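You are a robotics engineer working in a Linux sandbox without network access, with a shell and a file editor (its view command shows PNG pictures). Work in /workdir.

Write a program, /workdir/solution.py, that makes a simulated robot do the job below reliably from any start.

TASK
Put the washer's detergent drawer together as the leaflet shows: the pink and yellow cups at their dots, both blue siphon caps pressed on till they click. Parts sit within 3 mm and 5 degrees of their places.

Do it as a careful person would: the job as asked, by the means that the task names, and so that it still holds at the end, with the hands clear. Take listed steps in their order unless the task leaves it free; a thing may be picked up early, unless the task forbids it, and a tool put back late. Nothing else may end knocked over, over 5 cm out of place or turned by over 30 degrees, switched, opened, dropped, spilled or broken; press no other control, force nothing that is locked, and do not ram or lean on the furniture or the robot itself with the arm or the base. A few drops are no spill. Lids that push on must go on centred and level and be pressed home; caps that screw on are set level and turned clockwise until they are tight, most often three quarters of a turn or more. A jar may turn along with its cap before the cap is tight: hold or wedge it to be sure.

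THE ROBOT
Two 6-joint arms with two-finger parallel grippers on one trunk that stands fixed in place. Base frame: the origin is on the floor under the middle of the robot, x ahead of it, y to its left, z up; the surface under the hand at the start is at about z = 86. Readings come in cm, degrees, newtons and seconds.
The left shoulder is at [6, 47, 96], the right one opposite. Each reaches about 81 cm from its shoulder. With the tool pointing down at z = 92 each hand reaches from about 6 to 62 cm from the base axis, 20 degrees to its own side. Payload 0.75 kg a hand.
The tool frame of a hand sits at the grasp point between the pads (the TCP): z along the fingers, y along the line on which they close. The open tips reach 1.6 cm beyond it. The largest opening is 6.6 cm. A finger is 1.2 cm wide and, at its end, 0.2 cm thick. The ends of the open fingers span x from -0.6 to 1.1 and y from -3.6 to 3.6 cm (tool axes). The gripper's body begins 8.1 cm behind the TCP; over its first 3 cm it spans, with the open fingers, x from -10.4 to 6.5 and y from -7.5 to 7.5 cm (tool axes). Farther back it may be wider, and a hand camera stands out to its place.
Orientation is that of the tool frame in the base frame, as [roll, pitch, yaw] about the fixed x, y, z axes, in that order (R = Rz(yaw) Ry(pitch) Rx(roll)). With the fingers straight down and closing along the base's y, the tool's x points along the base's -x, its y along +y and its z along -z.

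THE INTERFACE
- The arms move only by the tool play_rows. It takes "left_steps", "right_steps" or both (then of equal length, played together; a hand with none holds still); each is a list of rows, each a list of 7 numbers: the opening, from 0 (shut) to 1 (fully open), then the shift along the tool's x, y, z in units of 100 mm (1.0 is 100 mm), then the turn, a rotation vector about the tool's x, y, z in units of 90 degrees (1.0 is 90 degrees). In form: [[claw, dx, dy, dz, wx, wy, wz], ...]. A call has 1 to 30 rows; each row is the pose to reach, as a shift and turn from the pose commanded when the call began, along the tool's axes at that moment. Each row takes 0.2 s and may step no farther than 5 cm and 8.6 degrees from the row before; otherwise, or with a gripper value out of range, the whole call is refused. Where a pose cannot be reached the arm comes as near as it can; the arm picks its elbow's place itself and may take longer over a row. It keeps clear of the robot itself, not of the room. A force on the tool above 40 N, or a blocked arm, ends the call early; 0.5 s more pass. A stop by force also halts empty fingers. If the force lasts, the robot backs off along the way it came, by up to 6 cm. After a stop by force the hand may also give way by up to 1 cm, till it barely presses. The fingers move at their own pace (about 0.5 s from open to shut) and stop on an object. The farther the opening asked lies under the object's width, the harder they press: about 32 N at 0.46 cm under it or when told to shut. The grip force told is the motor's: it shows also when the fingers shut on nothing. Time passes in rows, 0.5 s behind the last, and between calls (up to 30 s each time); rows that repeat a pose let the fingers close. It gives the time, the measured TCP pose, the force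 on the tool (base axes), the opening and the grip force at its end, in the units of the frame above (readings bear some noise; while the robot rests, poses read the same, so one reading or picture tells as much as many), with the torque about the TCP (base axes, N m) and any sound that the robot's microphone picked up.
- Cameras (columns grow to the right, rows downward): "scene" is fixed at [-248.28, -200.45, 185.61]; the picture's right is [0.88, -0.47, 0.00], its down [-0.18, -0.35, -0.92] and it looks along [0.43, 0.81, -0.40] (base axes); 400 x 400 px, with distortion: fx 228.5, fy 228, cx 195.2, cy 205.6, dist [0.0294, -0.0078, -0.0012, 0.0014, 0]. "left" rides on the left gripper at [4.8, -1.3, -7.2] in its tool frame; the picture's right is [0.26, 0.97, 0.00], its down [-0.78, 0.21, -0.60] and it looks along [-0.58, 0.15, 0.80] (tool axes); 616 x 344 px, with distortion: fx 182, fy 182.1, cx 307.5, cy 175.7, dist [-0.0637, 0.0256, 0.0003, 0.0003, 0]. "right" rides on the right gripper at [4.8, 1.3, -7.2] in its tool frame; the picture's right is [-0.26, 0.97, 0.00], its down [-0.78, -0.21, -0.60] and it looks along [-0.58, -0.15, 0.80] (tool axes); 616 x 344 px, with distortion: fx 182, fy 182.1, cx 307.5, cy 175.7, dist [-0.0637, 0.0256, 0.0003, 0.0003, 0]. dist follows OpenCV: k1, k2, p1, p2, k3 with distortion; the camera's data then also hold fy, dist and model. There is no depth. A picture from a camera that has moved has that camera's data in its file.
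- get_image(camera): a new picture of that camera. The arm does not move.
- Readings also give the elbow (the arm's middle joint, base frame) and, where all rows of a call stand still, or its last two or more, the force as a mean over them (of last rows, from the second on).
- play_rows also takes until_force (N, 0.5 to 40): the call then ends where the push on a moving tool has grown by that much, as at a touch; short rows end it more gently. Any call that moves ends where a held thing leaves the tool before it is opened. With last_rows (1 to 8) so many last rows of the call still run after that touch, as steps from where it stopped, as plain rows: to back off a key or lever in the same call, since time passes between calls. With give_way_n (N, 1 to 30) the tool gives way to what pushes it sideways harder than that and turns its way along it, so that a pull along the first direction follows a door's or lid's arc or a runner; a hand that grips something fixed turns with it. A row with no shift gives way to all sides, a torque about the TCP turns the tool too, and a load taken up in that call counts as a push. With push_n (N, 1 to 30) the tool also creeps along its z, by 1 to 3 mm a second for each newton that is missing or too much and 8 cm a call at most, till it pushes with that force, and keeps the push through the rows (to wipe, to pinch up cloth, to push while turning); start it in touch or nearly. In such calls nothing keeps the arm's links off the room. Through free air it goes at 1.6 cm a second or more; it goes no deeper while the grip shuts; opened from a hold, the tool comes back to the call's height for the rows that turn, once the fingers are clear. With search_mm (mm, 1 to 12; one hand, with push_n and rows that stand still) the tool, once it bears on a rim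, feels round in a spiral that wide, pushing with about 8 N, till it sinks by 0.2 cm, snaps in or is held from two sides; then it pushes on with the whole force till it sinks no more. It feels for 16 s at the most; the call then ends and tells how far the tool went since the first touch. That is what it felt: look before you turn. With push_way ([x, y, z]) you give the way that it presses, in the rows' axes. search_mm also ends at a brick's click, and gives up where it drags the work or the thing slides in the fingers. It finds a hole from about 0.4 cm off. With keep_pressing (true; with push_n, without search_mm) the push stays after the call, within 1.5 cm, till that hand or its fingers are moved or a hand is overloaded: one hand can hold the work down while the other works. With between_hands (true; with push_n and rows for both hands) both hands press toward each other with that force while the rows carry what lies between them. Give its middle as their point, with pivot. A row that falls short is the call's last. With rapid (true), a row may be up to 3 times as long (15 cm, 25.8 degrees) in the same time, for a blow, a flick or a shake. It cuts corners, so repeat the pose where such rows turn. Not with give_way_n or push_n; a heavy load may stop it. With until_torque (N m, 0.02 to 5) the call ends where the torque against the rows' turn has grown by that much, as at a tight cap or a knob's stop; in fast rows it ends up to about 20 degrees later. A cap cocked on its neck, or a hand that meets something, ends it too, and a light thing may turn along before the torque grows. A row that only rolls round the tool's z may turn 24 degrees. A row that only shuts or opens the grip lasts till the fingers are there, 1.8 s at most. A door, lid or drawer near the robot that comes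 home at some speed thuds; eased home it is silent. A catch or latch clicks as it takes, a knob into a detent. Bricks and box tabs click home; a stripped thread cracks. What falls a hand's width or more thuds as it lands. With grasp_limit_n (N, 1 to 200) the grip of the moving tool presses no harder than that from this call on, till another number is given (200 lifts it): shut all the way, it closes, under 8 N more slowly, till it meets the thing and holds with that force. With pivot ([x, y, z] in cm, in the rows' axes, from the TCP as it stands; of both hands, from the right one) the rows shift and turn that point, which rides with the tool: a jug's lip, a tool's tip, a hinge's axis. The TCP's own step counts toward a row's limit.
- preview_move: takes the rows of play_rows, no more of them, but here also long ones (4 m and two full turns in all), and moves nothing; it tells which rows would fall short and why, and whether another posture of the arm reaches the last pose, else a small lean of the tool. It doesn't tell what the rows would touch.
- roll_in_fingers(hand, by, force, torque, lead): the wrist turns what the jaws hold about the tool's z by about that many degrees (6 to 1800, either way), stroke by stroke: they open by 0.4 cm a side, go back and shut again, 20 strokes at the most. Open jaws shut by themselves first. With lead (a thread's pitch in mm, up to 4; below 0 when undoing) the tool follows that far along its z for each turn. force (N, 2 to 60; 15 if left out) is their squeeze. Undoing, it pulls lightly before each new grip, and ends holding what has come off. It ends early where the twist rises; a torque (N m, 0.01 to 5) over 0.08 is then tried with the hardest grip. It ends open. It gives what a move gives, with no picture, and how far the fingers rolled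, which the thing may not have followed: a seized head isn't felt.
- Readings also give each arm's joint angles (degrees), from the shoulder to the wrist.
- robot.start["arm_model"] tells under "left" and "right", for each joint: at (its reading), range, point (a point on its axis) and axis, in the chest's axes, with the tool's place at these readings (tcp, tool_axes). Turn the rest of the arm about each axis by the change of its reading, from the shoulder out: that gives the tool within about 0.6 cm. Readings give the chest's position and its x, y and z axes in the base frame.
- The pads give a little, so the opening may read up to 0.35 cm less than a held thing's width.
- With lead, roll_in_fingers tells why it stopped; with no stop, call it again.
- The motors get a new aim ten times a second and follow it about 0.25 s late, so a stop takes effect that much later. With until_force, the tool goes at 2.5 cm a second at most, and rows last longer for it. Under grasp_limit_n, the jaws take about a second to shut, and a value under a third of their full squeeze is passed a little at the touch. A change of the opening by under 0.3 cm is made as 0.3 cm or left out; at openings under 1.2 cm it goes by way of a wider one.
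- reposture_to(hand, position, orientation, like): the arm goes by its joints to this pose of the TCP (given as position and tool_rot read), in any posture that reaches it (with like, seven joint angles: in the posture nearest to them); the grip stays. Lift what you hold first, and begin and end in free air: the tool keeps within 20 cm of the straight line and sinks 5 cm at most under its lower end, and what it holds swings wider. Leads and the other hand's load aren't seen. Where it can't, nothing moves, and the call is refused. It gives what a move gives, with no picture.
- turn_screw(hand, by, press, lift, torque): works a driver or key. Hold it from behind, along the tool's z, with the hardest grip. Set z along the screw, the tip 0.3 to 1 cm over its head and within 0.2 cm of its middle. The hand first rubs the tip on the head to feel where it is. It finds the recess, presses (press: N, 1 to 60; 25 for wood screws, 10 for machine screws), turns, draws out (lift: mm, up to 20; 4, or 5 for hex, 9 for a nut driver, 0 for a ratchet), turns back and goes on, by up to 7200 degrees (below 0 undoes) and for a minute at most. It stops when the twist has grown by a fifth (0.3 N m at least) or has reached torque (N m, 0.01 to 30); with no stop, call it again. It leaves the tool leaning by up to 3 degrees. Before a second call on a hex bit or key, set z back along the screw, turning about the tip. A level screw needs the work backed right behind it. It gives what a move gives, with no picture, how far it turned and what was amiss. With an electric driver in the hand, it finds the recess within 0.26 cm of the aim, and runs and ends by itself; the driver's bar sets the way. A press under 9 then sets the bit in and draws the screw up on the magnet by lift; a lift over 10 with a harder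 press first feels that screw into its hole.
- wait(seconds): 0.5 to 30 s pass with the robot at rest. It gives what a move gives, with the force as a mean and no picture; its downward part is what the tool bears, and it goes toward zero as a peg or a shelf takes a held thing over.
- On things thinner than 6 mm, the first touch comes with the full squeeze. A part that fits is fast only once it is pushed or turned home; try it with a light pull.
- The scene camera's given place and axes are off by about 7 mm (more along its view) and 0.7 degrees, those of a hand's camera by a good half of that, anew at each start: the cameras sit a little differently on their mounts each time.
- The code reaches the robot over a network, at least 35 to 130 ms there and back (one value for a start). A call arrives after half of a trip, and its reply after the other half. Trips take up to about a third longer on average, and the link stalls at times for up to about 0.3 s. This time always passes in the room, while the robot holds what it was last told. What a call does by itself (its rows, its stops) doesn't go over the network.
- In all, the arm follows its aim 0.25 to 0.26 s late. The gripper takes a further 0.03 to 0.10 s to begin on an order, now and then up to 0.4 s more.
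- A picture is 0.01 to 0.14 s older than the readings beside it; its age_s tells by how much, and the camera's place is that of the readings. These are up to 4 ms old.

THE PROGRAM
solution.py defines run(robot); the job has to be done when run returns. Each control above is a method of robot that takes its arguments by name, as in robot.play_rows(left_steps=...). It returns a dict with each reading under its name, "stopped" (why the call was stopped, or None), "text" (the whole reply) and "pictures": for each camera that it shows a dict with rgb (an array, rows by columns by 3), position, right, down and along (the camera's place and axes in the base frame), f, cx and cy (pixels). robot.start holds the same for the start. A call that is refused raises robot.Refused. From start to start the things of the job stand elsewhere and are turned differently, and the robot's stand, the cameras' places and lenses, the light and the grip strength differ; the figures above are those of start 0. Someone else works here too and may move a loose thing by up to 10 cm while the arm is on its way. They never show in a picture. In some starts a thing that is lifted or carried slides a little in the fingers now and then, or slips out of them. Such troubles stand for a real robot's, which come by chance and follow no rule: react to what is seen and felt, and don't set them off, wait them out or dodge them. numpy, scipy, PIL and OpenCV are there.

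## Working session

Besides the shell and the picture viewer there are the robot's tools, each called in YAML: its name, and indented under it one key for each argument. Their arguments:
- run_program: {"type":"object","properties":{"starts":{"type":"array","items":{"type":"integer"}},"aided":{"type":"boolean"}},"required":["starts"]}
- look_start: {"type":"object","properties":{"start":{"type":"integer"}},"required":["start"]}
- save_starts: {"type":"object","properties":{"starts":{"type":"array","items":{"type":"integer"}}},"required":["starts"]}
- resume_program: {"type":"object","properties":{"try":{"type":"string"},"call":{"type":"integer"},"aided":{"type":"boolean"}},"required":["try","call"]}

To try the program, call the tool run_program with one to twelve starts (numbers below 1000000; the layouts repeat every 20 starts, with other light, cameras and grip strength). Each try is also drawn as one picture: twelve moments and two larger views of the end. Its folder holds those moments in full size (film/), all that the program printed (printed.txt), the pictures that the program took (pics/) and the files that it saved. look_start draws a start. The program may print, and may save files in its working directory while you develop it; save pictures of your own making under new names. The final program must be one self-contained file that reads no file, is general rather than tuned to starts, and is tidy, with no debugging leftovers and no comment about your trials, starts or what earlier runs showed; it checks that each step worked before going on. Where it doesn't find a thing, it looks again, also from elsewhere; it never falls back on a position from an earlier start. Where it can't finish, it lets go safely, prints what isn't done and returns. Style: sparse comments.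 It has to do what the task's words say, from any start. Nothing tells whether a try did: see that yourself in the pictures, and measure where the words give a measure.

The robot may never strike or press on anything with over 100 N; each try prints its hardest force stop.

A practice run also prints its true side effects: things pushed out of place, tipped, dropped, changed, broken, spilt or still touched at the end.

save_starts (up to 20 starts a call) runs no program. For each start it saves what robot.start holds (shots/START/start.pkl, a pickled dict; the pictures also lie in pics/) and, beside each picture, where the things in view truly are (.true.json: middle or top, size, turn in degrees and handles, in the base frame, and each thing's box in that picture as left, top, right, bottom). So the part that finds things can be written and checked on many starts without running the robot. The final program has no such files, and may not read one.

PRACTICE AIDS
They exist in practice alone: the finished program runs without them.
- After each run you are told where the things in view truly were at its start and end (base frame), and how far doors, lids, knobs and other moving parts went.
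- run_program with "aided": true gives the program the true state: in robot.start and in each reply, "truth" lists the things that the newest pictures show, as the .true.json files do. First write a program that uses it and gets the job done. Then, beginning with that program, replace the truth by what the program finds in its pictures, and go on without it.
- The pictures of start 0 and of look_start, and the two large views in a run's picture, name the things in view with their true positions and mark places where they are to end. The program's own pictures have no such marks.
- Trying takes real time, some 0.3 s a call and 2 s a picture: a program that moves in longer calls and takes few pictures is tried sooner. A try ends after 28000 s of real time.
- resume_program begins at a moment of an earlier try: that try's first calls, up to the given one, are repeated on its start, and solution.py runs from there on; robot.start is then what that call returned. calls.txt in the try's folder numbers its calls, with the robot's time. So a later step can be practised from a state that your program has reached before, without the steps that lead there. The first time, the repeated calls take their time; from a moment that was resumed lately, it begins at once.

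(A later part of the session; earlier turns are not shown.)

```bash
cd /workdir && cat src/o_job.py
```

```text
class Job(Hands):
    """Puts the parts into the shell in the leaflet's order."""

    def __init__(self, robot):
        super().__init__(robot)
        self.seats, self.done, self.released, self.clicked = dict(SEATS), [], set(), set()
        self.presses, self.troubles, self.doubts = [], [], {}
        self.penalty = {name: np.zeros((2, len(kind.grasps))) for name, kind in KINDS.items()}

    def planner(self):
        loose = {t.name: t.pose() for t in self.known() if t.carrier is not self.shell}
        riding = {t.name: t.local() for t in self.known() if t.carrier is self.shell}
        held = next((t.name for t in self.known() if t.carrier in self.arms), None)
        return Planner(self.arms, loose, riding, {n: T for n, T in self.seats.items() if n not in self.done}, self.field, self.penalty, held)

    def read_dots(self):
        """Learn from above the shell which dot has which colour."""
        shell, spots = self.shell, np.array([[x, CHANNEL, FLOOR] for x in DOTS])
        arm = self.inspect(apply(shell.pose(), spots.mean(0)), 21, -Z) or self.busy
        self.expect(arm, shell)

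        def vote(T):
            uv = self.view.project(apply(inv(arm.camera()) @ T, spots[:, None] + [[0, 0, 0], X, -X, Y, -Y]))
            pink, yellow = [self.view.pick(self.view.tone[colour] * self.view.free, uv).mean(1) for colour in CUPS]
            return (pink - yellow) @ [1, -1]

        twin = shell.pose() @ SHELL.twins[0]
        note('DOTS', float(vote(shell.pose())), float(vote(twin)))
        if abs(vote(twin)) > abs(vote(shell.pose())) + 0.3:
            shell.rest(twin, 0.5, 2)
        if abs(vote(shell.pose())) < 0.3:
            shell.forget()
            raise Lost('the dots cannot be seen')
        self.dots, shell.sided = list(CUPS)[::int(np.sign(vote(shell.pose())))], True
        self.seats.update({colour: shift(spot) for colour, spot in zip(self.dots, spots)})

    def orient(self, cap):
        """Look at an end of a lying cap, to learn which one is open."""
        for end in sorted((1, -1), key=lambda end: end * cap.pose()[0, 2]):
            arm = self.inspect(cap.middle(), 13, -end * cap.pose()[:3, 2] - 1.1 * Z)
            if arm:
                self.expect(arm, cap)
                T = inv(arm.camera()) @ cap.pose() @ shift((1 + end) * 1.85 * Z)
                ring = np.array([rot(Z, a)[:, 0] for a in range(0, 360, 20)])
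                inner, outer = [np.median(self.view.pick(self.view.smooth.mean(2), self.view.project(apply(T, r * ring))[None])) for r in (0.3, 0.78)]
                facing = angle(end * T[:3, 2], -T[:3, 3])
                note('END', cap.name, end, facing, float(inner / outer))
                if facing < 68:
                    if (inner < 0.8 * outer) == (end > 0):
                        cap.rest(cap.pose() @ shift(3.7 * Z) @ pose(rot(Y, 180)), 0.2, 2)
                    cap.sided = True
                    return

    def sits(self, part):
        """Look whether a part is in its seat; in doubt, look again from better places."""
        arm, seat, scores = self.busy, self.seats[part.name], []
        for again in (None, [0.3, 0, -1], [0.3, 0.6, -1], [0.3, -0.6, -1]):
            if again:
                part.doubt(*part.jolt())
                arm = self.inspect(part.middle(), 16, again) or arm
            seen = self.expect(arm, self.shell)
            score = self.look(arm, part)[0] or 0
            scores.append(score)
            miss = log6(inv(seat @ part.kind.nearest(seat, part.local())) @ part.local())
            limits = [0.5, 0.5, 0.6, 7.5, 7.5, 360] if part.kind is CAP else [0.3] * 3 + [2.7 if part.kind is COVER else 4.5] * 3
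            seated = rate(self.view, part.kind, inv(arm.camera()) @ self.shell.pose() @ seat, spread(0.08, 0.08, 0.08, 0.5, 0.5, 0.6),
                          self.screens(arm, part))[0]
            note('SITS', part.name, score, miss, float(seated))
            clear = score > GOOD or len(scores) > 2 and min(scores) > FAIR
            if clear and (seen or again) and ((np.abs(miss) < limits).all() or again and seated > max(GOOD, 0.78 * score)):
                part.put(shift([np.clip((part.local() - seat)[0, 3], -0.1, 0.1), 0, 0]) @ seat, self.shell, 0.07, 0.04, 0.04, 0.4, 0.4, 0.6)
                return True
        if not clear:
            part.upset()
            part.forget()
            raise Lost(f'the {part.name} is not in its seat')
        return False

    def place(self, part):
        """Do the next pick and place that brings a part nearer to its seat."""
        lying = part.kind is CAP and not part.carrier and tipped(part.pose()) > 45
        if lying and not part.sided:
            self.orient(part)
        mover, way, spot = self.planner().choose(part.name, blind=lying and not part.sided)
        note('PLAN', part.name, mover, way.cost, way.arm.side, way.grasp.tilt, way.grasp.width, None if spot is None else spot[:2, 3])
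        try:
            self.move(self.things[mover], way, spot)
        except Trouble as trouble:
            alike = [g.width == way.grasp.width and abs(g.tilt - way.grasp.tilt) <= 10 for g in KINDS[mover].grasps]
            self.penalty[mover][self.arms.index(way.arm)] += (1.5 if isinstance(trouble, Lost) else 5) * np.array(alike)
            raise

    def move(self, thing, way, spot):
        arm = way.arm
        if thing.carrier is not arm:
            self.take(thing, way)
            self.released.discard(thing.name)
            self.clicked.discard(thing.name)
            if thing is self.shell:
                return self.slide(arm, spot)
            self.lift(arm, 3)
            self.look(arm, thing)
        if spot is not None:
            return self.set_down(arm, thing, spot)
        base = self.things[self.dots[thing.name == 'cap 2']] if thing.kind is CAP else self.shell
        seat, clicks = self.seats[thing.name], arm.clicks
        self.fit_in(arm, thing, base, seat if base is self.shell else shift((seat[2, 3] - FLOOR) * Z))
        self.released.add(thing.name)
        if arm.clicks > clicks:
            self.clicked.add(thing.name)

    def advance(self, part):
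        """One step toward having a part in its seat."""
        shell = self.shell
        for thing in dict.fromkeys((shell, *self.things.values())):
            if thing.base is None and (thing.last is not None or thing in (part, shell)) and not self.locate(thing):
                if thing is part and part.name in self.released:
                    part.put(self.seats[part.name], shell, 0.1, 0.1, 0.1, 1, 1, 1)
                    self.doubts[part.name] = 'could not be seen in its seat'
                elif thing in (part, shell):
                    thing.upset()
                    raise Trouble(f'the {thing.name} cannot be found')
                thing.last = None
        if part.perched:
            part.put(inv(shell.pose()) @ part.pose(), shell, 0.4, 0.4, 0.4, 4, 4, 4)
        if not self.dots:
            self.read_dots()
        elif part.carrier is not shell or part.name not in self.doubts and not self.sits(part):
            self.place(part)
        elif part.kind is CAP and part.name not in self.clicked and self.presses.count(part.name) < 3:
            if self.press(part):
                self.clicked.add(part.name)
            self.presses.append(part.name)
        else:
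            if part.kind is CAP and part.name not in self.clicked:
                self.doubts[part.name] = 'was pressed, but not heard to click'
            self.done.append(part.name)
            part.fixed = True

    def recover(self):
        """Bring the working hand to a state from which any step can start."""
        arm = self.busy
        if arm is None:
            return
        thing = self.held(arm)
        if thing and (thing is self.shell or arm.empty()):
            thing.upset()
            thing.forget()
            arm.grasp = None
        if not arm.grasp and arm.opening < min(6, arm.width + 0.3):
            arm.fingers(arm.width + 1)
        rise = BENCH + 13 - arm.pose()[2, 3]
        if rise > 2:
            with suppress(Trouble):
                self.lift(arm, rise)

    def install(self, part):
        for attempt in range(24):
            if attempt % 8 == 7 and part.found() and not part.carrier:
                part.forget()
            mark('next ' + part.name)
            try:
                self.advance(part)
            except Trouble as trouble:
                note('TROUBLE', trouble)
                self.troubles.append(str(trouble))
                self.recover()
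            if part.name in self.done or len(self.troubles) > 20:
                break
        return part.name in self.done

    def leave(self):
        """Put down whatever is still held, and take the hands away."""
        for arm in self.arms:
            for _ in range(3):
                with suppress(Trouble):
                    if self.held(arm):
                        thing = self.held(arm)
                        self.set_down(arm, thing, self.planner().aside(thing.name)[2])
        for _ in range(3):
            with suppress(Trouble):
                self.recover()
                self.park()

    def work(self):
        try:
            self.survey()
            all(self.install(self.things[name]) for name in SEATS)
        except Trouble as trouble:
            self.troubles.append(str(trouble))
        self.leave()
        for name, doubt in self.doubts.items():
            print(f'The {name} {doubt}.')
        left = [name for name in SEATS if name not in self.done]
        if left:
            print('Not done:', ', '.join(left) + '.', *[f'Last trouble: {text}.' for text in self.troubles[-1:]])
        elif not self.doubts:
            print('All parts are fitted.')
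```

run_program:
  starts: [73,74,75,76]
  aided: true

```text
start 73: the program ran to its end; ended at 1142 s after 496 calls; force stops 0; side effects: none; picture: runs/028_start73/film.png
truly, at the start (base frame, cm): detergent drawer shell middle [43.8, 8.4, 88.6], turned -94.0 degrees; softener cup middle [39.6, 24.5, 87.7], turned 80.0 degrees; bleach cup middle [31.3, 11.8, 87.7], turned -99.0 degrees; liquid gate middle [29.5, -19.0, 89.4], turned -95.0 degrees; strainer plate middle [29.1, -23.6, 89.4], turned -95.0 degrees; cup cover middle [45.6, -15.5, 87.2], turned -81.0 degrees; front panel middle [36.5, -17.1, 89.5], turned 6.0 degrees; siphon cap middle [32.3, 5.4, 86.9], turned -11.0 degrees; siphon cap middle [30.2, -10.2, 86.9], turned -59.0 degrees; drying block middle [29.3, -21.3, 86.8], turned -95.0 degrees; detergent drawer leaflet middle [38.5, -48.8, 99.3], turned -90.0 degrees; battery tester middle [57.0, -6.0, 87.9], turned -90.0 degrees; wet hairbrush middle [56.0, -35.1, 87.6], turned -84.0 degrees; dosing cup middle [64.0, -23.0, 88.0], turned -90.0 degrees; bath thermometer middle [55.0, 25.6, 86.8], turned -90.0 degrees; denture middle [58.8, 7.2, 86.7], turned -75.0 degrees
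truly, at the end (base frame, cm): detergent drawer shell middle [42.7, 9.1, 88.6], turned -94.0 degrees; softener cup middle [46.0, 15.1, 88.1], turned 86.0 degrees; bleach cup middle [45.5, 8.0, 88.1], turned 87.0 degrees; liquid gate middle [39.8, 10.3, 88.2], turned 176.0 degrees; strainer plate middle [45.0, -0.4, 89.3], turned 86.0 degrees; cup cover middle [45.6, -15.5, 87.2], turned -81.0 degrees; front panel middle [36.5, -17.1, 89.5], turned 6.0 degrees; siphon cap middle [32.3, 5.4, 86.9], turned -11.0 degrees; siphon cap middle [30.2, -10.2, 86.9], turned -59.0 degrees; detergent drawer leaflet middle [38.5, -48.8, 99.3], turned -90.0 degrees; drying block middle [29.3, -21.3, 86.8], turned -95.0 degrees; water jug middle [59.3, 39.1, 94.0], turned -133.0 degrees; wet hairbrush middle [56.0, -35.1, 87.6], turned -84.0 degrees
truly, parts that move: brush head turns from 0 (shut) to 360 (open) degrees: -0 at the start, -0 to -0 on the way, -0 at the end; top middle right bench drawer slides from 0 (shut) to 368 (open) mm: 0 at the start, 0 to 0 on the way, 0 at the end; thermometer button slides from 0 (shut) to 4 (open) mm: -0 at the start, -0 to -0 on the way, -0 at the end; toothbrush button slides from 0 (shut) to 4 (open) mm: -0 at the start, -0 to -0 on the way, -0 at the end; top right bench drawer slides from 0 (shut) to 368 (open) mm: 0 at the start, 0 to 0 on the way, 0 at the end
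['pink', 'strainer'] {}

start 74: the program ran to its end; ended at 1360 s after 528 calls; force stops 0; side effects: wd gate on the floor; picture: runs/028_start74/film.png
truly, at the start (base frame, cm): detergent drawer shell middle [49.2, 5.9, 88.6], turned -91.0 degrees; softener cup middle [36.1, 19.3, 87.7], turned -11.0 degrees; bleach cup middle [32.6, 10.2, 87.7], turned 135.0 degrees; liquid gate middle [34.9, -16.0, 89.4], turned -89.0 degrees; strainer plate middle [35.0, -20.6, 89.4], turned -89.0 degrees; cup cover middle [50.7, -17.8, 87.2], turned -93.0 degrees; front panel middle [43.2, -18.1, 89.5], turned 6.0 degrees; siphon cap middle [35.2, 1.2, 86.9], turned -155.0 degrees; siphon cap middle [35.9, -8.6, 86.9], turned 49.0 degrees; drying block middle [34.9, -18.3, 86.8], turned -89.0 degrees; detergent drawer leaflet middle [43.8, -48.4, 99.3], turned -90.0 degrees; battery tester middle [62.0, -6.0, 87.9], turned -90.0 degrees; bath thermometer middle [60.0, 25.6, 86.8], turned -90.0 degrees; denture middle [63.8, 7.2, 86.7], turned -75.0 degrees; top middle right bench drawer middle [49.0, 3.4, 71.1], slid to 0.0 (shut 0.0, open 36.8); wet hairbrush middle [61.0, -35.1, 87.6], turned -84.0 degrees
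truly, at the end (base frame, cm): detergent drawer shell middle [46.3, 13.3, 88.6], turned -100.0 degrees; softener cup middle [43.4, 14.4, 88.7], turned -131.0 degrees; bleach cup middle [49.0, 12.1, 88.1], turned 80.0 degrees; strainer plate middle [47.7, 3.7, 89.4], turned 80.0 degrees; cup cover middle [51.8, -17.8, 87.2], turned -97.0 degrees; front panel middle [33.0, 10.0, 89.5], turned 154.0 degrees; siphon cap middle [34.4, -1.1, 86.9], turned -137.0 degrees; siphon cap middle [35.9, -8.6, 86.9], turned 49.0 degrees; detergent drawer leaflet middle [43.8, -48.4, 99.3], turned -90.0 degrees; drying block middle [34.9, -18.5, 86.8], turned -89.0 degrees
truly, parts that move: top middle right bench drawer slides from 0 (shut) to 368 (open) mm: 0 at the start, 0 to 0 on the way, 0 at the end; thermometer button slides from 0 (shut) to 4 (open) mm: -0 at the start, -0 to -0 on the way, -0 at the end; toothbrush button slides from 0 (shut) to 4 (open) mm: -0 at the start, -0 to -0 on the way, -0 at the end; brush head turns from 0 (shut) to 360 (open) degrees: -0 at the start, -0 to -0 on the way, -0 at the end; top right bench drawer slides from 0 (shut) to 368 (open) mm: 0 at the start, 0 to 0 on the way, 0 at the end
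['yellow', 'strainer'] {}

start 75: the program ran to its end; ended at 800 s after 305 calls; force stops 0; side effects: thermometer was pushed out of place; picture: runs/028_start75/film.png
truly, at the start (base frame, cm): detergent drawer shell middle [41.7, 14.0, 88.6], turned -86.0 degrees; softener cup middle [34.8, 31.1, 87.7], turned -52.0 degrees; bleach cup middle [29.8, 20.1, 87.7], turned -152.0 degrees; liquid gate middle [33.1, -11.1, 89.4], turned -102.0 degrees; strainer plate middle [32.2, -15.6, 89.4], turned -102.0 degrees; cup cover middle [52.0, -12.1, 87.2], turned -176.0 degrees; front panel middle [39.7, -9.3, 89.5], turned 178.0 degrees; siphon cap middle [29.0, 14.0, 87.8], turned -85.0 degrees; siphon cap middle [27.5, -0.1, 86.9], turned 113.0 degrees; drying block middle [32.7, -13.3, 86.8], turned -102.0 degrees; detergent drawer leaflet middle [36.0, -41.3, 99.3], turned -89.0 degrees; battery tester middle [57.0, -1.0, 87.9], turned -90.0 degrees; denture middle [58.8, 12.2, 86.7], turned -75.0 degrees; bath thermometer middle [55.0, 30.6, 86.8], turned -90.0 degrees; brush head middle [68.8, 20.0, 107.5], turned to -0.0 degrees (shut 0.0, open 360.0); top middle right bench drawer middle [44.0, 8.4, 71.1], slid to 0.0 (shut 0.0, open 36.8)
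truly, at the end (base frame, cm): detergent drawer shell middle [47.9, 27.0, 88.6], turned -117.0 degrees; softener cup middle [53.3, 31.2, 88.1], turned -117.0 degrees; bleach cup middle [50.8, 24.0, 89.7], turned -117.0 degrees; liquid gate middle [46.0, 29.8, 89.4], turned -117.0 degrees; strainer plate middle [46.4, 17.5, 89.4], turned 63.0 degrees; front panel middle [39.7, -9.3, 89.5], turned 178.0 degrees; siphon cap middle [29.0, 14.0, 87.8], turned -85.0 degrees; siphon cap middle [27.5, -0.1, 86.9], turned 113.0 degrees; detergent drawer leaflet middle [36.0, -41.3, 99.3], turned -89.0 degrees; drying block middle [32.6, -13.3, 86.8], turned -102.0 degrees; water jug middle [58.6, 45.2, 94.0], turned -150.0 degrees
truly, parts that move: brush head turns from 0 (shut) to 360 (open) degrees: -0 at the start, -0 to -0 on the way, -0 at the end; top middle right bench drawer slides from 0 (shut) to 368 (open) mm: 0 at the start, 0 to 0 on the way, 0 at the end; top middle left bench drawer slides from 0 (shut) to 368 (open) mm: 0 at the start, 0 to 0 on the way, 0 at the end; thermometer button slides from 0 (shut) to 4 (open) mm: -0 at the start, -0 to -0 on the way, -0 at the end; toothbrush button slides from 0 (shut) to 4 (open) mm: -0 at the start, -0 to -0 on the way, -0 at the end; top right bench drawer slides from 0 (shut) to 368 (open) mm: 0 at the start, 0 to 0 on the way, 0 at the end
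['pink', 'gate', 'strainer'] {}

start 76: the program ran to its end; ended at 1205 s after 379 calls; force stops 0; side effects: none; picture: runs/028_start76/film.png
truly, at the start (base frame, cm): detergent drawer shell middle [42.8, 16.8, 88.6], turned -94.0 degrees; softener cup middle [30.7, 29.0, 87.7], turned -120.0 degrees; bleach cup middle [30.5, 13.6, 87.7], turned -90.0 degrees; liquid gate middle [32.0, -12.8, 89.4], turned -90.0 degrees; strainer plate middle [32.1, -17.4, 89.4], turned -90.0 degrees; cup cover middle [45.9, -11.4, 87.2], turned -92.0 degrees; front panel middle [39.1, -11.8, 89.5], turned 5.0 degrees; siphon cap middle [27.2, 3.0, 87.8], turned -98.0 degrees; siphon cap middle [32.8, -4.3, 86.9], turned -139.0 degrees; drying block middle [32.0, -15.1, 86.8], turned -90.0 degrees; battery tester middle [57.0, -1.0, 87.9], turned -90.0 degrees; detergent drawer leaflet middle [38.4, -43.7, 99.3], turned -90.0 degrees; denture middle [58.8, 12.2, 86.7], turned -75.0 degrees; bath thermometer middle [55.0, 30.6, 86.8], turned -90.0 degrees; top middle right bench drawer middle [44.0, 8.4, 71.1], slid to 0.0 (shut 0.0, open 36.8); dosing cup middle [64.0, -18.0, 88.0], turned -90.0 degrees
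truly, at the end (base frame, cm): detergent drawer shell middle [35.7, 9.7, 88.6], turned -54.0 degrees; bleach cup middle [38.6, 10.7, 88.1], turned -54.0 degrees; liquid gate middle [34.1, 7.8, 89.3], turned 36.0 degrees; cup cover middle [45.9, -11.4, 87.2], turned -92.0 degrees; front panel middle [39.1, -11.8, 89.5], turned 5.0 degrees; siphon cap middle [27.2, 3.0, 87.8], turned -98.0 degrees; siphon cap middle [32.8, -4.3, 86.9], turned -139.0 degrees; detergent drawer leaflet middle [38.4, -43.7, 99.3], turned -90.0 degrees; drying block middle [32.0, -15.2, 86.8], turned -89.0 degrees; water jug middle [58.6, 45.2, 94.0], turned -150.0 degrees; wet hairbrush middle [56.0, -30.1, 87.6], turned -84.0 degrees; thermometer button middle [55.0, 26.2, 87.9], slid to -0.0 (shut 0.0, open 0.4); bath thermometer middle [55.0, 30.6, 86.8], turned -90.0 degrees
truly, parts that move: top middle right bench drawer slides from 0 (shut) to 368 (open) mm: 0 at the start, 0 to 0 on the way, 0 at the end; brush head turns from 0 (shut) to 360 (open) degrees: -0 at the start, -0 to -0 on the way, -0 at the end; top middle left bench drawer slides from 0 (shut) to 368 (open) mm: 0 at the start, 0 to 0 on the way, 0 at the end; toothbrush button slides from 0 (shut) to 4 (open) mm: -0 at the start, -0 to -0 on the way, -0 at the end; thermometer button slides from 0 (shut) to 4 (open) mm: -0 at the start, -0 to -0 on the way, -0 at the end; top right bench drawer slides from 0 (shut) to 368 (open) mm: 0 at the start, 0 to 0 on the way, 0 at the end
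['yellow', 'strainer'] {}
```

```bash
cd /workdir && for s in 73 74; do echo == $s; grep -E "DROPPED|TROUBLE|PLAN|SITS|OPTIONS|Error|real|REPLY" runs/028_start$s/notes.txt | cut -c1-150 | head -70; done
```

```text
== 73
[21] PLAN pink pink 0.49 left 5 4.60 None
[36] DROPPED pink [-10.15   0.35  12.34]
[36] TROUBLE the pink slipped out
[39] OPTIONS pink [ 0.2  -8.05] [ 0.4  40.81] [ 0.55 62.7 ] [ 0.47 48.72] [0 0]
[39] PLAN pink pink 10.81 left 48 5.60 [41.32 26.3 ]
[60] PLAN pink pink 1.21 left -10 4.60 None
[93] SITS pink 0.54 [ 0.06  0.15  0.05  1.6   0.67 -0.4 ] 0.52
[93] PLAN yellow yellow 0.97 left 15 4.60 None
[109] DROPPED yellow [ 0.79 -2.63 12.34]
[109] TROUBLE the yellow slipped out
[113] OPTIONS yellow [  0.14 -11.7 ] [0 0] [0 0] [0 0] [ 0.71 67.01]
[115] SITS yellow 0.70 [ 0.53  6.88  2.57 85.49  7.03  7.96] 0.01
[118] SITS yellow 0.68 [ 0.5   6.93  2.65 86.69  7.58  7.8 ] 0.01
[122] SITS yellow 0.44 [ 0.51  7.17  2.93 89.64  6.18  6.2 ] 0.02
[125] SITS yellow 0.44 [ 0.52  7.16  2.99 90.38  6.34 12.06] 0.02
[125] PLAN yellow yellow 6.41 left -90 4.60 [32.   13.64]
[129] TROUBLE the yellow is not where it was
[132] OPTIONS yellow [ 0.62 61.09] [0 0] [0 0] [0 0] [ 0.72 66.16]
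[132] PLAN yellow yellow 6.49 left 90 4.60 [28.14 11.29]
[151] PLAN yellow yellow 10.46 left 48 4.60 [27.1  11.52]
[171] PLAN yellow yellow 1.23 left -10 4.60 None
[242] TROUBLE the yellow does not go in
[243] PLAN yellow yellow 6.02 left -10 4.60 None
[278] SITS yellow 0.36 [-0.04  0.11  0.48 -0.57  0.29  0.39] 0.30
[281] SITS yellow 0.29 [-0.03  0.11  0.48 -0.55  0.29  0.38] 0.28
[286] SITS yellow 0.31 [ 0.07  0.24  0.23  0.33  0.91 -0.56] 0.23
[290] SITS yellow 0.27 [ 0.07  0.24  0.23  0.34  0.92 -0.53] 0.22
[290] TROUBLE the yellow is not in its seat
[294] OPTIONS yellow [ 0.3  18.15] [0 0] [0 0] [0 0] [ 0.54 36.36]
[296] SITS yellow 0.52 [-2.01  0.46  2.96 64.16 71.21 67.67] 0.27
[299] SITS yellow 0.51 [-1.99  0.4   2.59 64.77 71.22 67.94] 0.28
[304] SITS yellow 0.28 [-1.99  0.4   2.59 64.78 71.22 67.94] 0.23
[308] SITS yellow 0.38 [-1.77  0.18  2.34 68.92 80.56 64.89] 0.22
[308] TROUBLE no way to handle the yellow
[310] SITS yellow 0.39 [-1.83  0.06  2.29 67.15 82.47 63.35] 0.22
[314] SITS yellow 0.33 [-1.78  0.15  2.45 73.37 78.36 62.48] 0.27
[319] SITS yellow 0.31 [-2.09  0.02  1.84 74.53 76.11 64.43] 0.30
[323] SITS yellow 0.34 [-1.96  0.    1.82 69.35 77.03 65.88] 0.22
[323] TROUBLE no way to handle the yellow
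[325] PLAN gate gate 5.80 right 35 2.80 None
[342] DROPPED gate [ 5.22 -1.95 12.13]
[342] TROUBLE the gate slipped out
[345] OPTIONS gate [  0.02 -21.27] [0 0] [0 0] [ 0.59 37.98]
[347] SITS gate 0.59 [-3.16 -0.71  0.73 -2.17 84.1   3.54] 0.18
[352] SITS gate 0.34 [-3.19 -0.99  0.35 -1.51 83.38  7.43] 0.22
[355] SITS gate 0.33 [-2.99 -0.81  0.52  2.68 84.07  9.77] 0.13
[358] SITS gate 0.17 [-2.99 -0.81  0.52  2.69 84.07  9.77] 0.19
[358] TROUBLE the gate is not in its seat
[361] OPTIONS gate [ 0.41 18.09] [0 0] [0 0] [ 0.39 20.77]
[363] OPTIONS gate [ 0.4 16.9] [0 0] [0 0] [ 0.54 19.66]
[365] SITS gate 0.56 [ -2.19  -1.83  -0.85 -14.49  63.55  10.55] 0.11
[368] SITS gate 0.20 [ -2.19  -1.83  -0.85 -14.51  63.54  10.55] 0.22
[371] SITS gate 0.43 [ -2.19  -2.1   -0.71 -18.73  66.16   8.01] 0.11
[375] SITS gate 0.19 [ -2.19  -2.1   -0.71 -18.73  66.16   8.01] 0.13
[375] TROUBLE the gate is not in its seat
[378] OPTIONS gate [ 0.22 -1.08] [0 0] [0 0] [ 0.46 20.72]
[380] OPTIONS gate [ 0.42 19.64] [0 0] [0 0] [ 0.45 16.07]
[383] OPTIONS gate [0.28 5.3 ] [0 0] [0 0] [ 0.38 17.11]
[385] SITS gate 0.22 [-3.26 -0.9   0.8   5.64 95.27 10.81] 0.19
[388] SITS gate 0.38 [-3.3  -0.94  0.91  6.53 92.19 12.91] 0.23
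[391] SITS gate 0.36 [-3.12 -0.95  1.02  7.72 85.81 18.13] 0.09
[394] SITS gate 0.15 [-3.12 -0.95  1.02  7.72 85.81 18.13] 0.17
[394] TROUBLE the gate is not in its seat
[397] OPTIONS gate [ 0.43 17.09] [0 0] [0 0] [ 0.46 20.05]
[399] OPTIONS gate [ 0.45 19.62] [0 0] [0 0] [ 0.5  19.22]
[402] OPTIONS gate [0.28 4.44] [0 0] [0 0] [ 0.41 17.27]
[402] TROUBLE no way to handle the gate
[403] TROUBLE no way to handle the gate
[404] PLAN strainer strainer 2.75 right 30 1.40 None
[421] DROPPED strainer [13.1   0.65 13.52]
== 74
[21] PLAN pink pink 1.14 left 15 4.60 None
[41] DROPPED pink [-6.66 -0.22 11.85]
[41] TROUBLE the pink slipped out
[45] OPTIONS pink [  0.05 -32.38] [  0.01 -18.  ] [  0.02 -12.11] [  0.   -15.62] [ 0.59 53.13]
[47] SITS pink 0.62 [-5.29  7.74  2.21 85.04  0.4   5.71] 0.03
[50] SITS pink 0.50 [-5.47  7.76  1.86 87.84  1.03  4.96] 0.04
[55] SITS pink 0.51 [-5.54  7.77  1.8  86.77  1.71  6.59] 0.01
[59] SITS pink 0.52 [-5.5   7.72  1.86 85.83 -2.18  9.25] 0.01
[59] PLAN pink pink 9.29 left -90 4.60 [45.61 21.66]
[66] TROUBLE the grip on the pink missed
[70] SITS pink 0.58 [-5.54  8.04  2.31 94.65  0.43  2.83] 0.02
[73] SITS pink 0.53 [-5.6   7.99  2.07 90.84  1.43  1.62] 0.04
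[78] SITS pink 0.53 [-5.79  8.09  2.1  89.53  0.9   5.48] 0.01
[82] SITS pink 0.49 [-5.56  7.74  1.86 84.95 -0.97  5.95] 0.02
[82] PLAN pink pink 7.96 left 90 4.60 [36.8 15.3]
[93] TROUBLE the grip on the pink missed
[97] SITS pink 0.53 [-5.99  7.68  1.96 87.88  1.23  4.9 ] 0.02
[101] SITS pink 0.51 [-6.13  7.67  1.9  89.35  2.94  2.62] 0.08
[106] SITS pink 0.54 [-6.17  7.67  1.88 87.37  2.12  5.77] 0.01
[110] SITS pink 0.55 [-6.05  7.57  1.91 86.29 -1.82 10.12] 0.02
[110] TROUBLE no way to handle the pink
[113] SITS pink 0.53 [-5.99  7.57  1.94 86.26 -2.06 10.19] 0.02
[117] SITS pink 0.50 [-6.11  7.58  1.8  88.46  2.3   4.05] 0.09
[122] SITS pink 0.52 [-6.16  7.67  1.88 87.62  1.83  5.94] 0.01
[126] SITS pink 0.53 [-6.05  7.58  1.92 86.07 -0.26  8.15] 0.02
[126] PLAN pink pink 10.36 left -90 4.60 [45.86 22.59]
[128] TROUBLE a pose is out of reach
[131] SITS pink 0.57 [-5.87  7.8   2.36 95.17 -1.51  5.7 ] 0.02
[134] SITS pink 0.49 [-6.01  7.82  2.12 91.24  1.28  5.18] 0.08
[139] SITS pink 0.55 [-6.18  7.72  1.93 87.85  1.54  6.05] 0.01
[143] SITS pink 0.52 [-6.05  7.59  1.97 86.31  0.92  7.02] 0.02
[143] PLAN pink pink 10.08 left 90 4.60 [36.23 18.62]
[150] TROUBLE the grip on the pink missed
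[153] PLAN yellow shell 0.02 left 0 0.30 [45.11  5.24]
[164] PLAN yellow yellow 2.08 left 20 4.60 None
[180] DROPPED yellow [-1.3  -0.36 12.71]
[180] TROUBLE the yellow slipped out
[184] OPTIONS yellow [ 0.37 25.26] [0 0] [0 0] [0 0] [  0.65 106.35]
[186] SITS yellow 0.68 [-2.55 -3.75  4.73  4.44  0.04 -3.45] 0.09
[189] SITS yellow 0.66 [-2.52 -3.77  4.7   3.37 -0.18 -3.26] 0.09
[194] SITS yellow 0.57 [-2.63 -3.79  4.84  4.54  0.59 -4.7 ] 0.03
[198] SITS yellow 0.44 [-2.49 -3.78  4.71  3.81  0.29 -3.2 ] 0.21
[198] PLAN yellow yellow 3.72 left 20 4.60 None
[224] SITS yellow 0.58 [-0.05 -0.08 -0.01 -1.58 -0.14 -0.14] 0.56
[224] PLAN gate gate 15.19 right -35 2.80 None
[240] REPLY None ['heard: thud, thud, thud']
[241] DROPPED gate [ 2.69 -5.47 12.93]
[241] TROUBLE the gate slipped out
[246] OPTIONS gate [  0.06 -10.29] [0 0] [0 0] [0 0]
[249] OPTIONS gate [  0.03 -12.81] [0 0] [0 0] [0 0]
[252] OPTIONS gate [ 0.12 -6.07] [0 0] [0 0] [  0.01 -20.85]
[254] OPTIONS gate [0.22 0.15] [0 0] [0 0] [0 0]
[256] OPTIONS gate [0.22 2.17] [0 0] [0 0] [0 0]
[258] OPTIONS gate [0.22 0.29] [0 0] [0 0] [0 0]
[261] OPTIONS gate [ 0.38 10.33] [0 0] [0 0] [0 0]
[263] OPTIONS gate [ 0.02 -6.47] [0 0] [0 0] [0 0]
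[265] OPTIONS gate [  0.01 -14.69] [0 0] [0 0] [0 0]
[265] TROUBLE the gate cannot be found
[268] OPTIONS gate [  0.06 -11.79] [0 0] [  0.02 -25.36] [0 0]
[271] OPTIONS gate [  0.02 -15.35] [0 0] [0 0] [0 0]
[274] OPTIONS gate [ 0.1  -8.28] [0 0] [0 0] [0 0]
[276] OPTIONS gate [0.33 8.26] [0 0] [0 0] [0 0]
[278] OPTIONS gate [ 0.19 -0.94] [0 0] [0 0] [0 0]
[280] OPTIONS gate [0.27 3.43] [0 0] [0 0] [0 0]
[283] OPTIONS gate [0.23 1.7 ] [0 0] [0 0] [0 0]
[285] OPTIONS gate [ 0.03 -6.4 ] [0 0] [0 0] [0 0]
[287] OPTIONS gate [  0.01 -14.86] [0 0] [0 0] [0 0]
[287] TROUBLE the gate cannot be found
[290] OPTIONS gate [  0.06 -11.31] [0 0] [0 0] [0 0]
[293] OPTIONS gate [  0.03 -27.35] [0 0] [0 0] [0 0]
```

```bash
cd /workdir && cat src/k_world.py src/j_find.py
```

```text
class World:
    """What is known of the arms and the things, kept up to date from pictures."""
    WORK, SHEET = (18, 68, -28, 48), (25, 65, -62, -24)

    def __init__(self, robot):
        self.belief = Belief()
        self.arms = tuple(Arm(robot, side, self.belief) for side in ('left', 'right'))
        self.things = {name: Thing(name, kind, self.belief) for name, kind in KINDS.items()}
        self.shell, self.dots = self.things['shell'], None

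    def known(self, *but):
        return [t for t in self.things.values() if t.found() and t not in but]

    def screens(self, arm, thing, *but, near=False):
        to_camera = inv(arm.camera())
        others = [(to_camera @ t.pose(), t.kind) for t in self.known(thing, *but)]
        if near:
            def cone(T, kind):
                middle = apply(T, kind.middle)
                return middle, np.degrees(np.arcsin(min(1, (kind.radius + 1) / np.linalg.norm(middle))))
            axis, half = cone(to_camera @ thing.pose(), thing.kind)
            others = [other for other in others if angle(axis, cone(*other)[0]) < half + cone(*other)[1]]
        return [(T, kind.shape.boxes) for T, kind in others]

    @staticmethod
    def relation(arm, thing):
        return lambda: inv(arm.camera()) @ thing.pose(), np.r_[arm.slots(), arm.mount, thing.slots()]

    def track(self, arm, view, thing, jolt=None):
        """Update a thing from a view. Gives the agreement, or None if too little of it shows. It may have moved by jolt."""
        relation, screens = self.relation(arm, thing), self.screens(arm, thing, near=True)
        T, cov = self.belief.expect(*relation)
        if Sighting(view, thing.kind.shape, T, screens).count < max(15, 0.15 * len(thing.kind.shape.outline(inv(T)[:3, 3])[0])):
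            return None
        score, _, found = rate(view, thing.kind, T, cov, screens)
        for sigmas in () if jolt is None else (jolt, 2.5 * jolt):
            other, _, moved = rate(view, thing.kind, T, cov + thing.scatter(*sigmas), screens)
            if other > max(score + 0.07, 1.35 * score * bool(thing.carrier), FAIR if sigmas is jolt else GOOD):
                thing.doubt(*sigmas)
                score, found = other, moved
            if score > GOOD:
                break
        if jolt is not None and thing.carrier is not arm and score < SURE - 0.05:
            A = self.belief.slope(*relation)[1][:, arm.offsets]
            other, _, moved = rate(view, thing.kind, T, cov + A @ A.T + thing.scatter(*jolt), screens)
            if other > max(score + 0.12, SURE):
                self.belief.fade(arm.offsets, 1, np.eye(6))
                thing.doubt(*jolt)
                score, found = other, moved
                note('RECAL', thing.name)
        if thing.kind.twins and not thing.carrier and not thing.sided and tipped(thing.pose()) < 30:
            A = block_diag(*[thing.kind.twins[0][:3, :3]] * 2)
            other, _, moved = rate(view, thing.kind, T @ thing.kind.twins[0], A.T @ cov @ A + spread(0.3, 0.3, 0, 0, 0, 3), screens)
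            thing.lead = min(0.4, thing.lead + (score - other) * (max(score, other) > GOOD))
            if thing.lead < -0.05 and other > max(score, GOOD):
                thing.rest(arm.camera() @ moved[0], 1, 4)
                score, found, thing.lead = other, moved, 0
                note('TWIN', thing.name)
        if score > (GOOD if jolt is None else FAIR):
            self.belief.absorb(*relation, *found[:3])
        return score

    def anchor(self, arm, view):
        """The shell's walls look the same all along: try it shifted lengthwise, judging by the parts in it too. Tells whether it moved."""
        shell, base, along = self.shell, self.shell.base, self.shell.pose()[:3, 0]
        group, close = [t for t in self.known() if shell in (t, t.carrier)], spread(0.2, 0.15, 0.15, 0.7, 0.7, 0.7)

        def support(step):
            shell.base = shift(step * along) @ base
            fits = [fit(view, t.kind.shape, inv(arm.camera()) @ t.pose(), close, self.screens(arm, t, near=True)) for t in group]
            shell.base = base
            return sum(found[4].weight @ (found[4].met - 0.3) for found in fits if found)

        now = max(map(support, (-0.5, 0, 0.5)))
        best, step = max((support(step), step) for far in np.arange(1.2, 10, 0.8) for step in (far, -far))
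        note('ANCHOR', float(now), float(best), float(step))
        if best < max(now, 20) * 1.2 + 15:
            return False
        T = inv(arm.camera()) @ shift(step * along) @ shell.pose()
        self.belief.fade(arm.offsets, 1, np.eye(6))
        shell.doubt(step / 2, step / 2, 0, 0, 0, 2)
        self.belief.absorb(*self.relation(arm, shell), T, np.linalg.inv(4 * close), np.zeros(6))
        for thing in group[::-1]:
            self.track(arm, view, thing)
        note('SHIFTED')
        return True

    def by_shell(self, kind, T, margin):
        """Whether a part at T is over the shell, or within a margin round it."""
        return self.shell.found() and (np.abs(apply(inv(self.shell.pose()) @ T, kind.middle)[:2]) < SHELL.shape.high[:2] + margin).all()

    def search(self, arm, view, thing, area, beat):
        """Look for a thing anywhere in an area of the bench, and move it there if it scores over beat."""
        riders = [t for t in self.things.values() if t.carrier is thing]
        kind, camera, screens = thing.kind, arm.camera(), self.screens(arm, thing, *riders)
        thing.sided = thing is self.shell and bool(self.dots)
        if thing.sided:
            kind = kind.laden([(t.kind, t.local()) for t in riders])
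        poses, gate, block = [], self.things['gate'], self.things['block']
        slots = [shift([x, 0, 0.5]) for x in (-2.3, 2.3)]
        if kind is BLOCK:
            poses = [gate.pose() @ inv(slot) for slot in slots if gate.found() and not gate.carrier]
        elif kind is STRAINER:
            poses = [block.pose() @ slot for slot in slots if block.found()]
            poses = [T for T in poses if not gate.found() or np.linalg.norm((T - gate.pose())[:3, 3]) > 2]
        if kind not in (BLOCK, STRAINER) or thing.last is not None:
            poses += candidates(view, camera, kind, kind.rests[:kind.usual], area, screens)
        poses += [T for T in (thing.last, thing.pose() if thing.found() else None) if T is not None]
        if thing.sided:
            poses = [T if T[:3, 0] @ poses[-1][:3, 0] > 0 else T @ thing.kind.twins[0] for T in poses]
        if kind is GATE and not thing.fallen:
            screens = self.screens(arm, thing, block) + [(inv(camera), np.array([[0, 99, -99, 99, 0, BENCH + 1.7]]))]
        doubt = np.sqrt(np.trace(self.belief.expect(arm.camera, np.r_[arm.slots(), arm.mount])[1][3:5, 3:5]))
        doubt, falls, perches = 6 if thing.fallen and kind.leans else np.clip(doubt, 0.5, 3), [], []
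        if thing.fallen and thing.last is not None:
            x, y, _ = apply(thing.last, kind.middle)
            near = x - 11, x + 11, y - 11, y + 11
            falls = [candidates(view, camera, kind, [rest], near, screens, 5) for rest in kind.falls]
            if self.by_shell(kind, thing.last, 5):
                perches = [T for T in candidates(view, camera, kind, kind.perches, near, (), 30) if self.by_shell(kind, T, 2)][:14]
        options = [detect(view, camera, doubt, kind, group, screens) for group in (poses, *falls)] + [detect(view, camera, 8, kind, perches, screens)]
        thing.fallen and note('OPTIONS', thing.name, *[np.array([o[0], o[2]]) for o in options])
        best = max(zip(options, [1.25, *[1] * len(falls), 0.85]), key=lambda pair: pair[0][0] * pair[0][2] * pair[1])[0]
        score, T, _ = best
        if score <= max(beat, 0.55 * (kind is CAP)):
            return 0
        if best is options[-1]:
            thing.put(T, None, 1, 1, 1, 8, 8, 8)
            thing.perched = True
        else:
            thing.rest(T, 2, 10, score > SURE)
        relation = self.relation(arm, thing)
        found = fit(view, kind.shape, inv(camera) @ T, spread(0.1, 0.1, 0.1, 0.5, 0.5, 0.5), screens)
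        if found:
            self.belief.absorb(*relation, *found[:3])
        thing.score, thing.lead = score, 0.05
        return score

    def scan(self, arm, wanted=None):
        """One picture: follow what is known, and search for what is unknown or in doubt."""
        view = arm.picture()
        for thing in sorted(self.known(), key=lambda t: -t.score):
            score = self.track(arm, view, thing)
            if score is not None and score < FAIR:
                thing.score, thing.lead = min(thing.score - 0.05, SURE - 0.05), thing.lead / 2
        for thing in wanted or self.things.values():
            if thing.carrier is None and thing.score < SURE:
                self.search(arm, view, thing, self.SHEET if thing.kind is LEAFLET else self.WORK, max(GOOD, thing.score + 0.02 + max(0, thing.lead) / 2))
        return view


FAIR, GOOD, SURE = 0.3, 0.38, 0.5


def agreement(kind, found, screens):
    """How well a fit explains the picture, from 0 to 1: edges met in the worst direction, times the colour's fill."""
    T, _, _, share, seen = found
    view = seen.view
    power = seen.weight[:, None] * seen.J[:, :3] ** 2
    slack = 0.03 * power.sum()
    worst = ((seen.met @ power + slack * share) / (power.sum(0) + slack)).min()
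    C = apply(T, kind.core)
    uv = view.project(C)[None]
    shown = view.open_at(uv)[0]
    for S, boxes in screens:
        shown[shown] &= ~hidden(apply(inv(S), C[shown]), inv(S)[:3, 3], boxes)
    fill = view.pick(view.tone[kind.shape.colour], uv)[0][shown].mean() if shown.any() else 0.5
    floor = 0.65 if kind is STRAINER else 0.4  # the strainer's slots show what is behind it
    return (share + worst) / 2 * (floor + (1 - floor) * ramp(fill, 0.1, 0.7))


def edge_maps(view, tone):
    """Edge strength in eight directions, where the given colour is near."""
    scale = 1 / (8 * (view.smooth.mean(2, keepdims=True) + 25))
    gx, gy = [cv2.Sobel(view.smooth, cv2.CV_32F, *order) * scale for order in ((1, 0), (0, 1))]
    near, maps = 0.15 + 0.85 * cv2.dilate(tone, np.ones((3, 3))), []
    gx, gy = [2 * g - g.mean(2, keepdims=True) * 1.42 for g in (gx, gy)]
    whole = (gx ** 2 + gy ** 2).sum(2)
    for a in np.arange(8) * np.pi / 8:
        power = ((np.cos(a) * gx + np.sin(a) * gy) ** 2).sum(2)
        maps.append((power / (whole + 1e-9)) ** 5 * power / (power + 0.03 ** 2) * near)
    return np.array(maps, np.float32)


def candidates(view, camera, kind, rests, area, screens, count=8):
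    """Poses on the bench, within area, where the picture could show the kind, best first."""
    to_camera, unexplained = inv(camera), view.free.copy()
    for S, boxes in screens:
        for box in boxes.reshape(-1, 3, 2):
            corners = apply(S, np.stack(np.meshgrid(*box), -1).reshape(-1, 3))
            if corners[:, 2].min() > 1:
                cv2.fillConvexPoly(unexplained, cv2.convexHull(view.project(corners).round().astype(np.int32)), 0)
    tone = view.tone[kind.shape.colour] * unexplained
    maps, step, found = edge_maps(view, tone), np.clip(kind.radius / 7, 0.35, 1.8), []
    wide = lru_cache(None)(lambda r: np.array([cv2.GaussianBlur(cv2.dilate(m, np.ones((2 * r + 1,) * 2)), (0, 0), 0.6 * r) for m in maps]))
    cells = np.mgrid[area[0]:area[1]:step, area[2]:area[3]:step, 0:1].reshape(3, -1).T
    for rest in rests:
        C = apply(to_camera, cells + apply(rest, kind.middle))
        uv = view.project(C).round().astype(int)
        inside = (C[:, 2] > 3) & (uv >= 0).all(1) & (uv < view.size).all(1)
        spots = cells[inside][cv2.dilate(tone, np.ones((5, 5)))[uv[inside, 1], uv[inside, 0]] > 0.5]
        upright = tipped(rest) < 1
        period = 360 / len(kind.turns) if upright else 360
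        tiles = np.floor(spots[:, :2] / max(8, kind.radius * 1.3)) @ [1000, 1]
        for tile in np.unique(tiles):
            group = spots[tiles == tile]
            middle = group.mean(0)
            distance = np.linalg.norm(camera[:3, 3] - middle - BENCH * Z)
            field = wide(int(np.clip(0.5 * step * view.focal[0] / distance + 0.5, 1, 6)))
            for yaw in np.arange(0, period, min(20, np.degrees(step / kind.radius))):
                T = shift(middle) @ spin(yaw) @ rest
                P, along, _, sort, _ = kind.shape.outline(apply(inv(T), camera[:3, 3]))
                take = np.flatnonzero(sort != CREASE)
                take = take[np.linspace(0, len(take) - 1, 70).astype(int)]
                C = apply(to_camera @ T, P[take])
                tangent = view.project(apply(to_camera @ T, P[take] + 0.05 * along[take])) - view.project(C)
                way = np.round(np.arctan2(tangent[:, 0], -tangent[:, 1]) * 8 / np.pi).astype(int) % 8
                u, v = np.moveaxis(view.project(C + ((group - middle) @ camera[:3, :3])[:, None]).round().astype(int), 2, 0)
                shown = (u >= 0) & (u < view.size[0]) & (v >= 0) & (v < view.size[1])
                u, v = u * shown, v * shown
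                weight = shown * unexplained[v, u] * np.linalg.norm(tangent, axis=1)
                score = (field[way, v, u] * weight).sum(1) / (0.75 * weight.sum(1) + 0.25 * np.linalg.norm(tangent, axis=1).sum())
                found += [(score[k], shift(group[k] - middle) @ T) for k in np.argsort(-score)[:2]]
    chosen = []
    for _, T in sorted(found, key=lambda item: -item[0]):
        if len(chosen) < count and all(apart(kind, T, other) > 2.5 * step for other in chosen):
            chosen.append(T)
    return chosen


def apart(kind, A, B):
    """How far two poses of a kind differ at its corners, at most."""
    corners = kind.skin[[0, -1]]
    return min(np.linalg.norm(apply(A @ turn, corners) - apply(B, corners), axis=1).max() for turn in kind.turns)


def rate(view, kind, T, cov, screens):
    """Fit a kind near T: (agreement, share of its outline in view, the fit)."""
    found = fit(view, kind.shape, T, cov, screens)
    if not found:
        return 0, 0, None
    return agreement(kind, found, screens), found[4].count / len(kind.shape.outline(inv(found[0])[:3, 3])[0]), found


def detect(view, camera, doubt, kind, poses, screens):
    """Of poses on the bench, and the look-alikes of the best, the one that fits best: (score, pose, length of edge explained)."""
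    step = np.clip(kind.radius / 7, 0.5, 1.5)

    def tried(T):
        R = block_diag(T[:3, :3], T[:3, :3])
        cov = R.T @ spread(step, step, 0.2 + 0.15 * doubt, doubt, doubt, np.degrees(step / kind.radius)) @ R
        score, shown, found = rate(view, kind, inv(camera) @ T, cov, screens)
        if not found:
            return 0, T, 0
        return score * min(1, 0.45 + shown), camera @ found[0], found[4].weight @ (found[4].met - 0.25)

    best = max(map(tried, poses), key=first, default=(0, None, 0))
    if best[0] > 0.2:
        best = max([best, *[tried(best[1] @ twin) for twin in kind.twins if tipped(best[1] @ twin @ inv(best[1])) < 30]], key=first)
    return best
```

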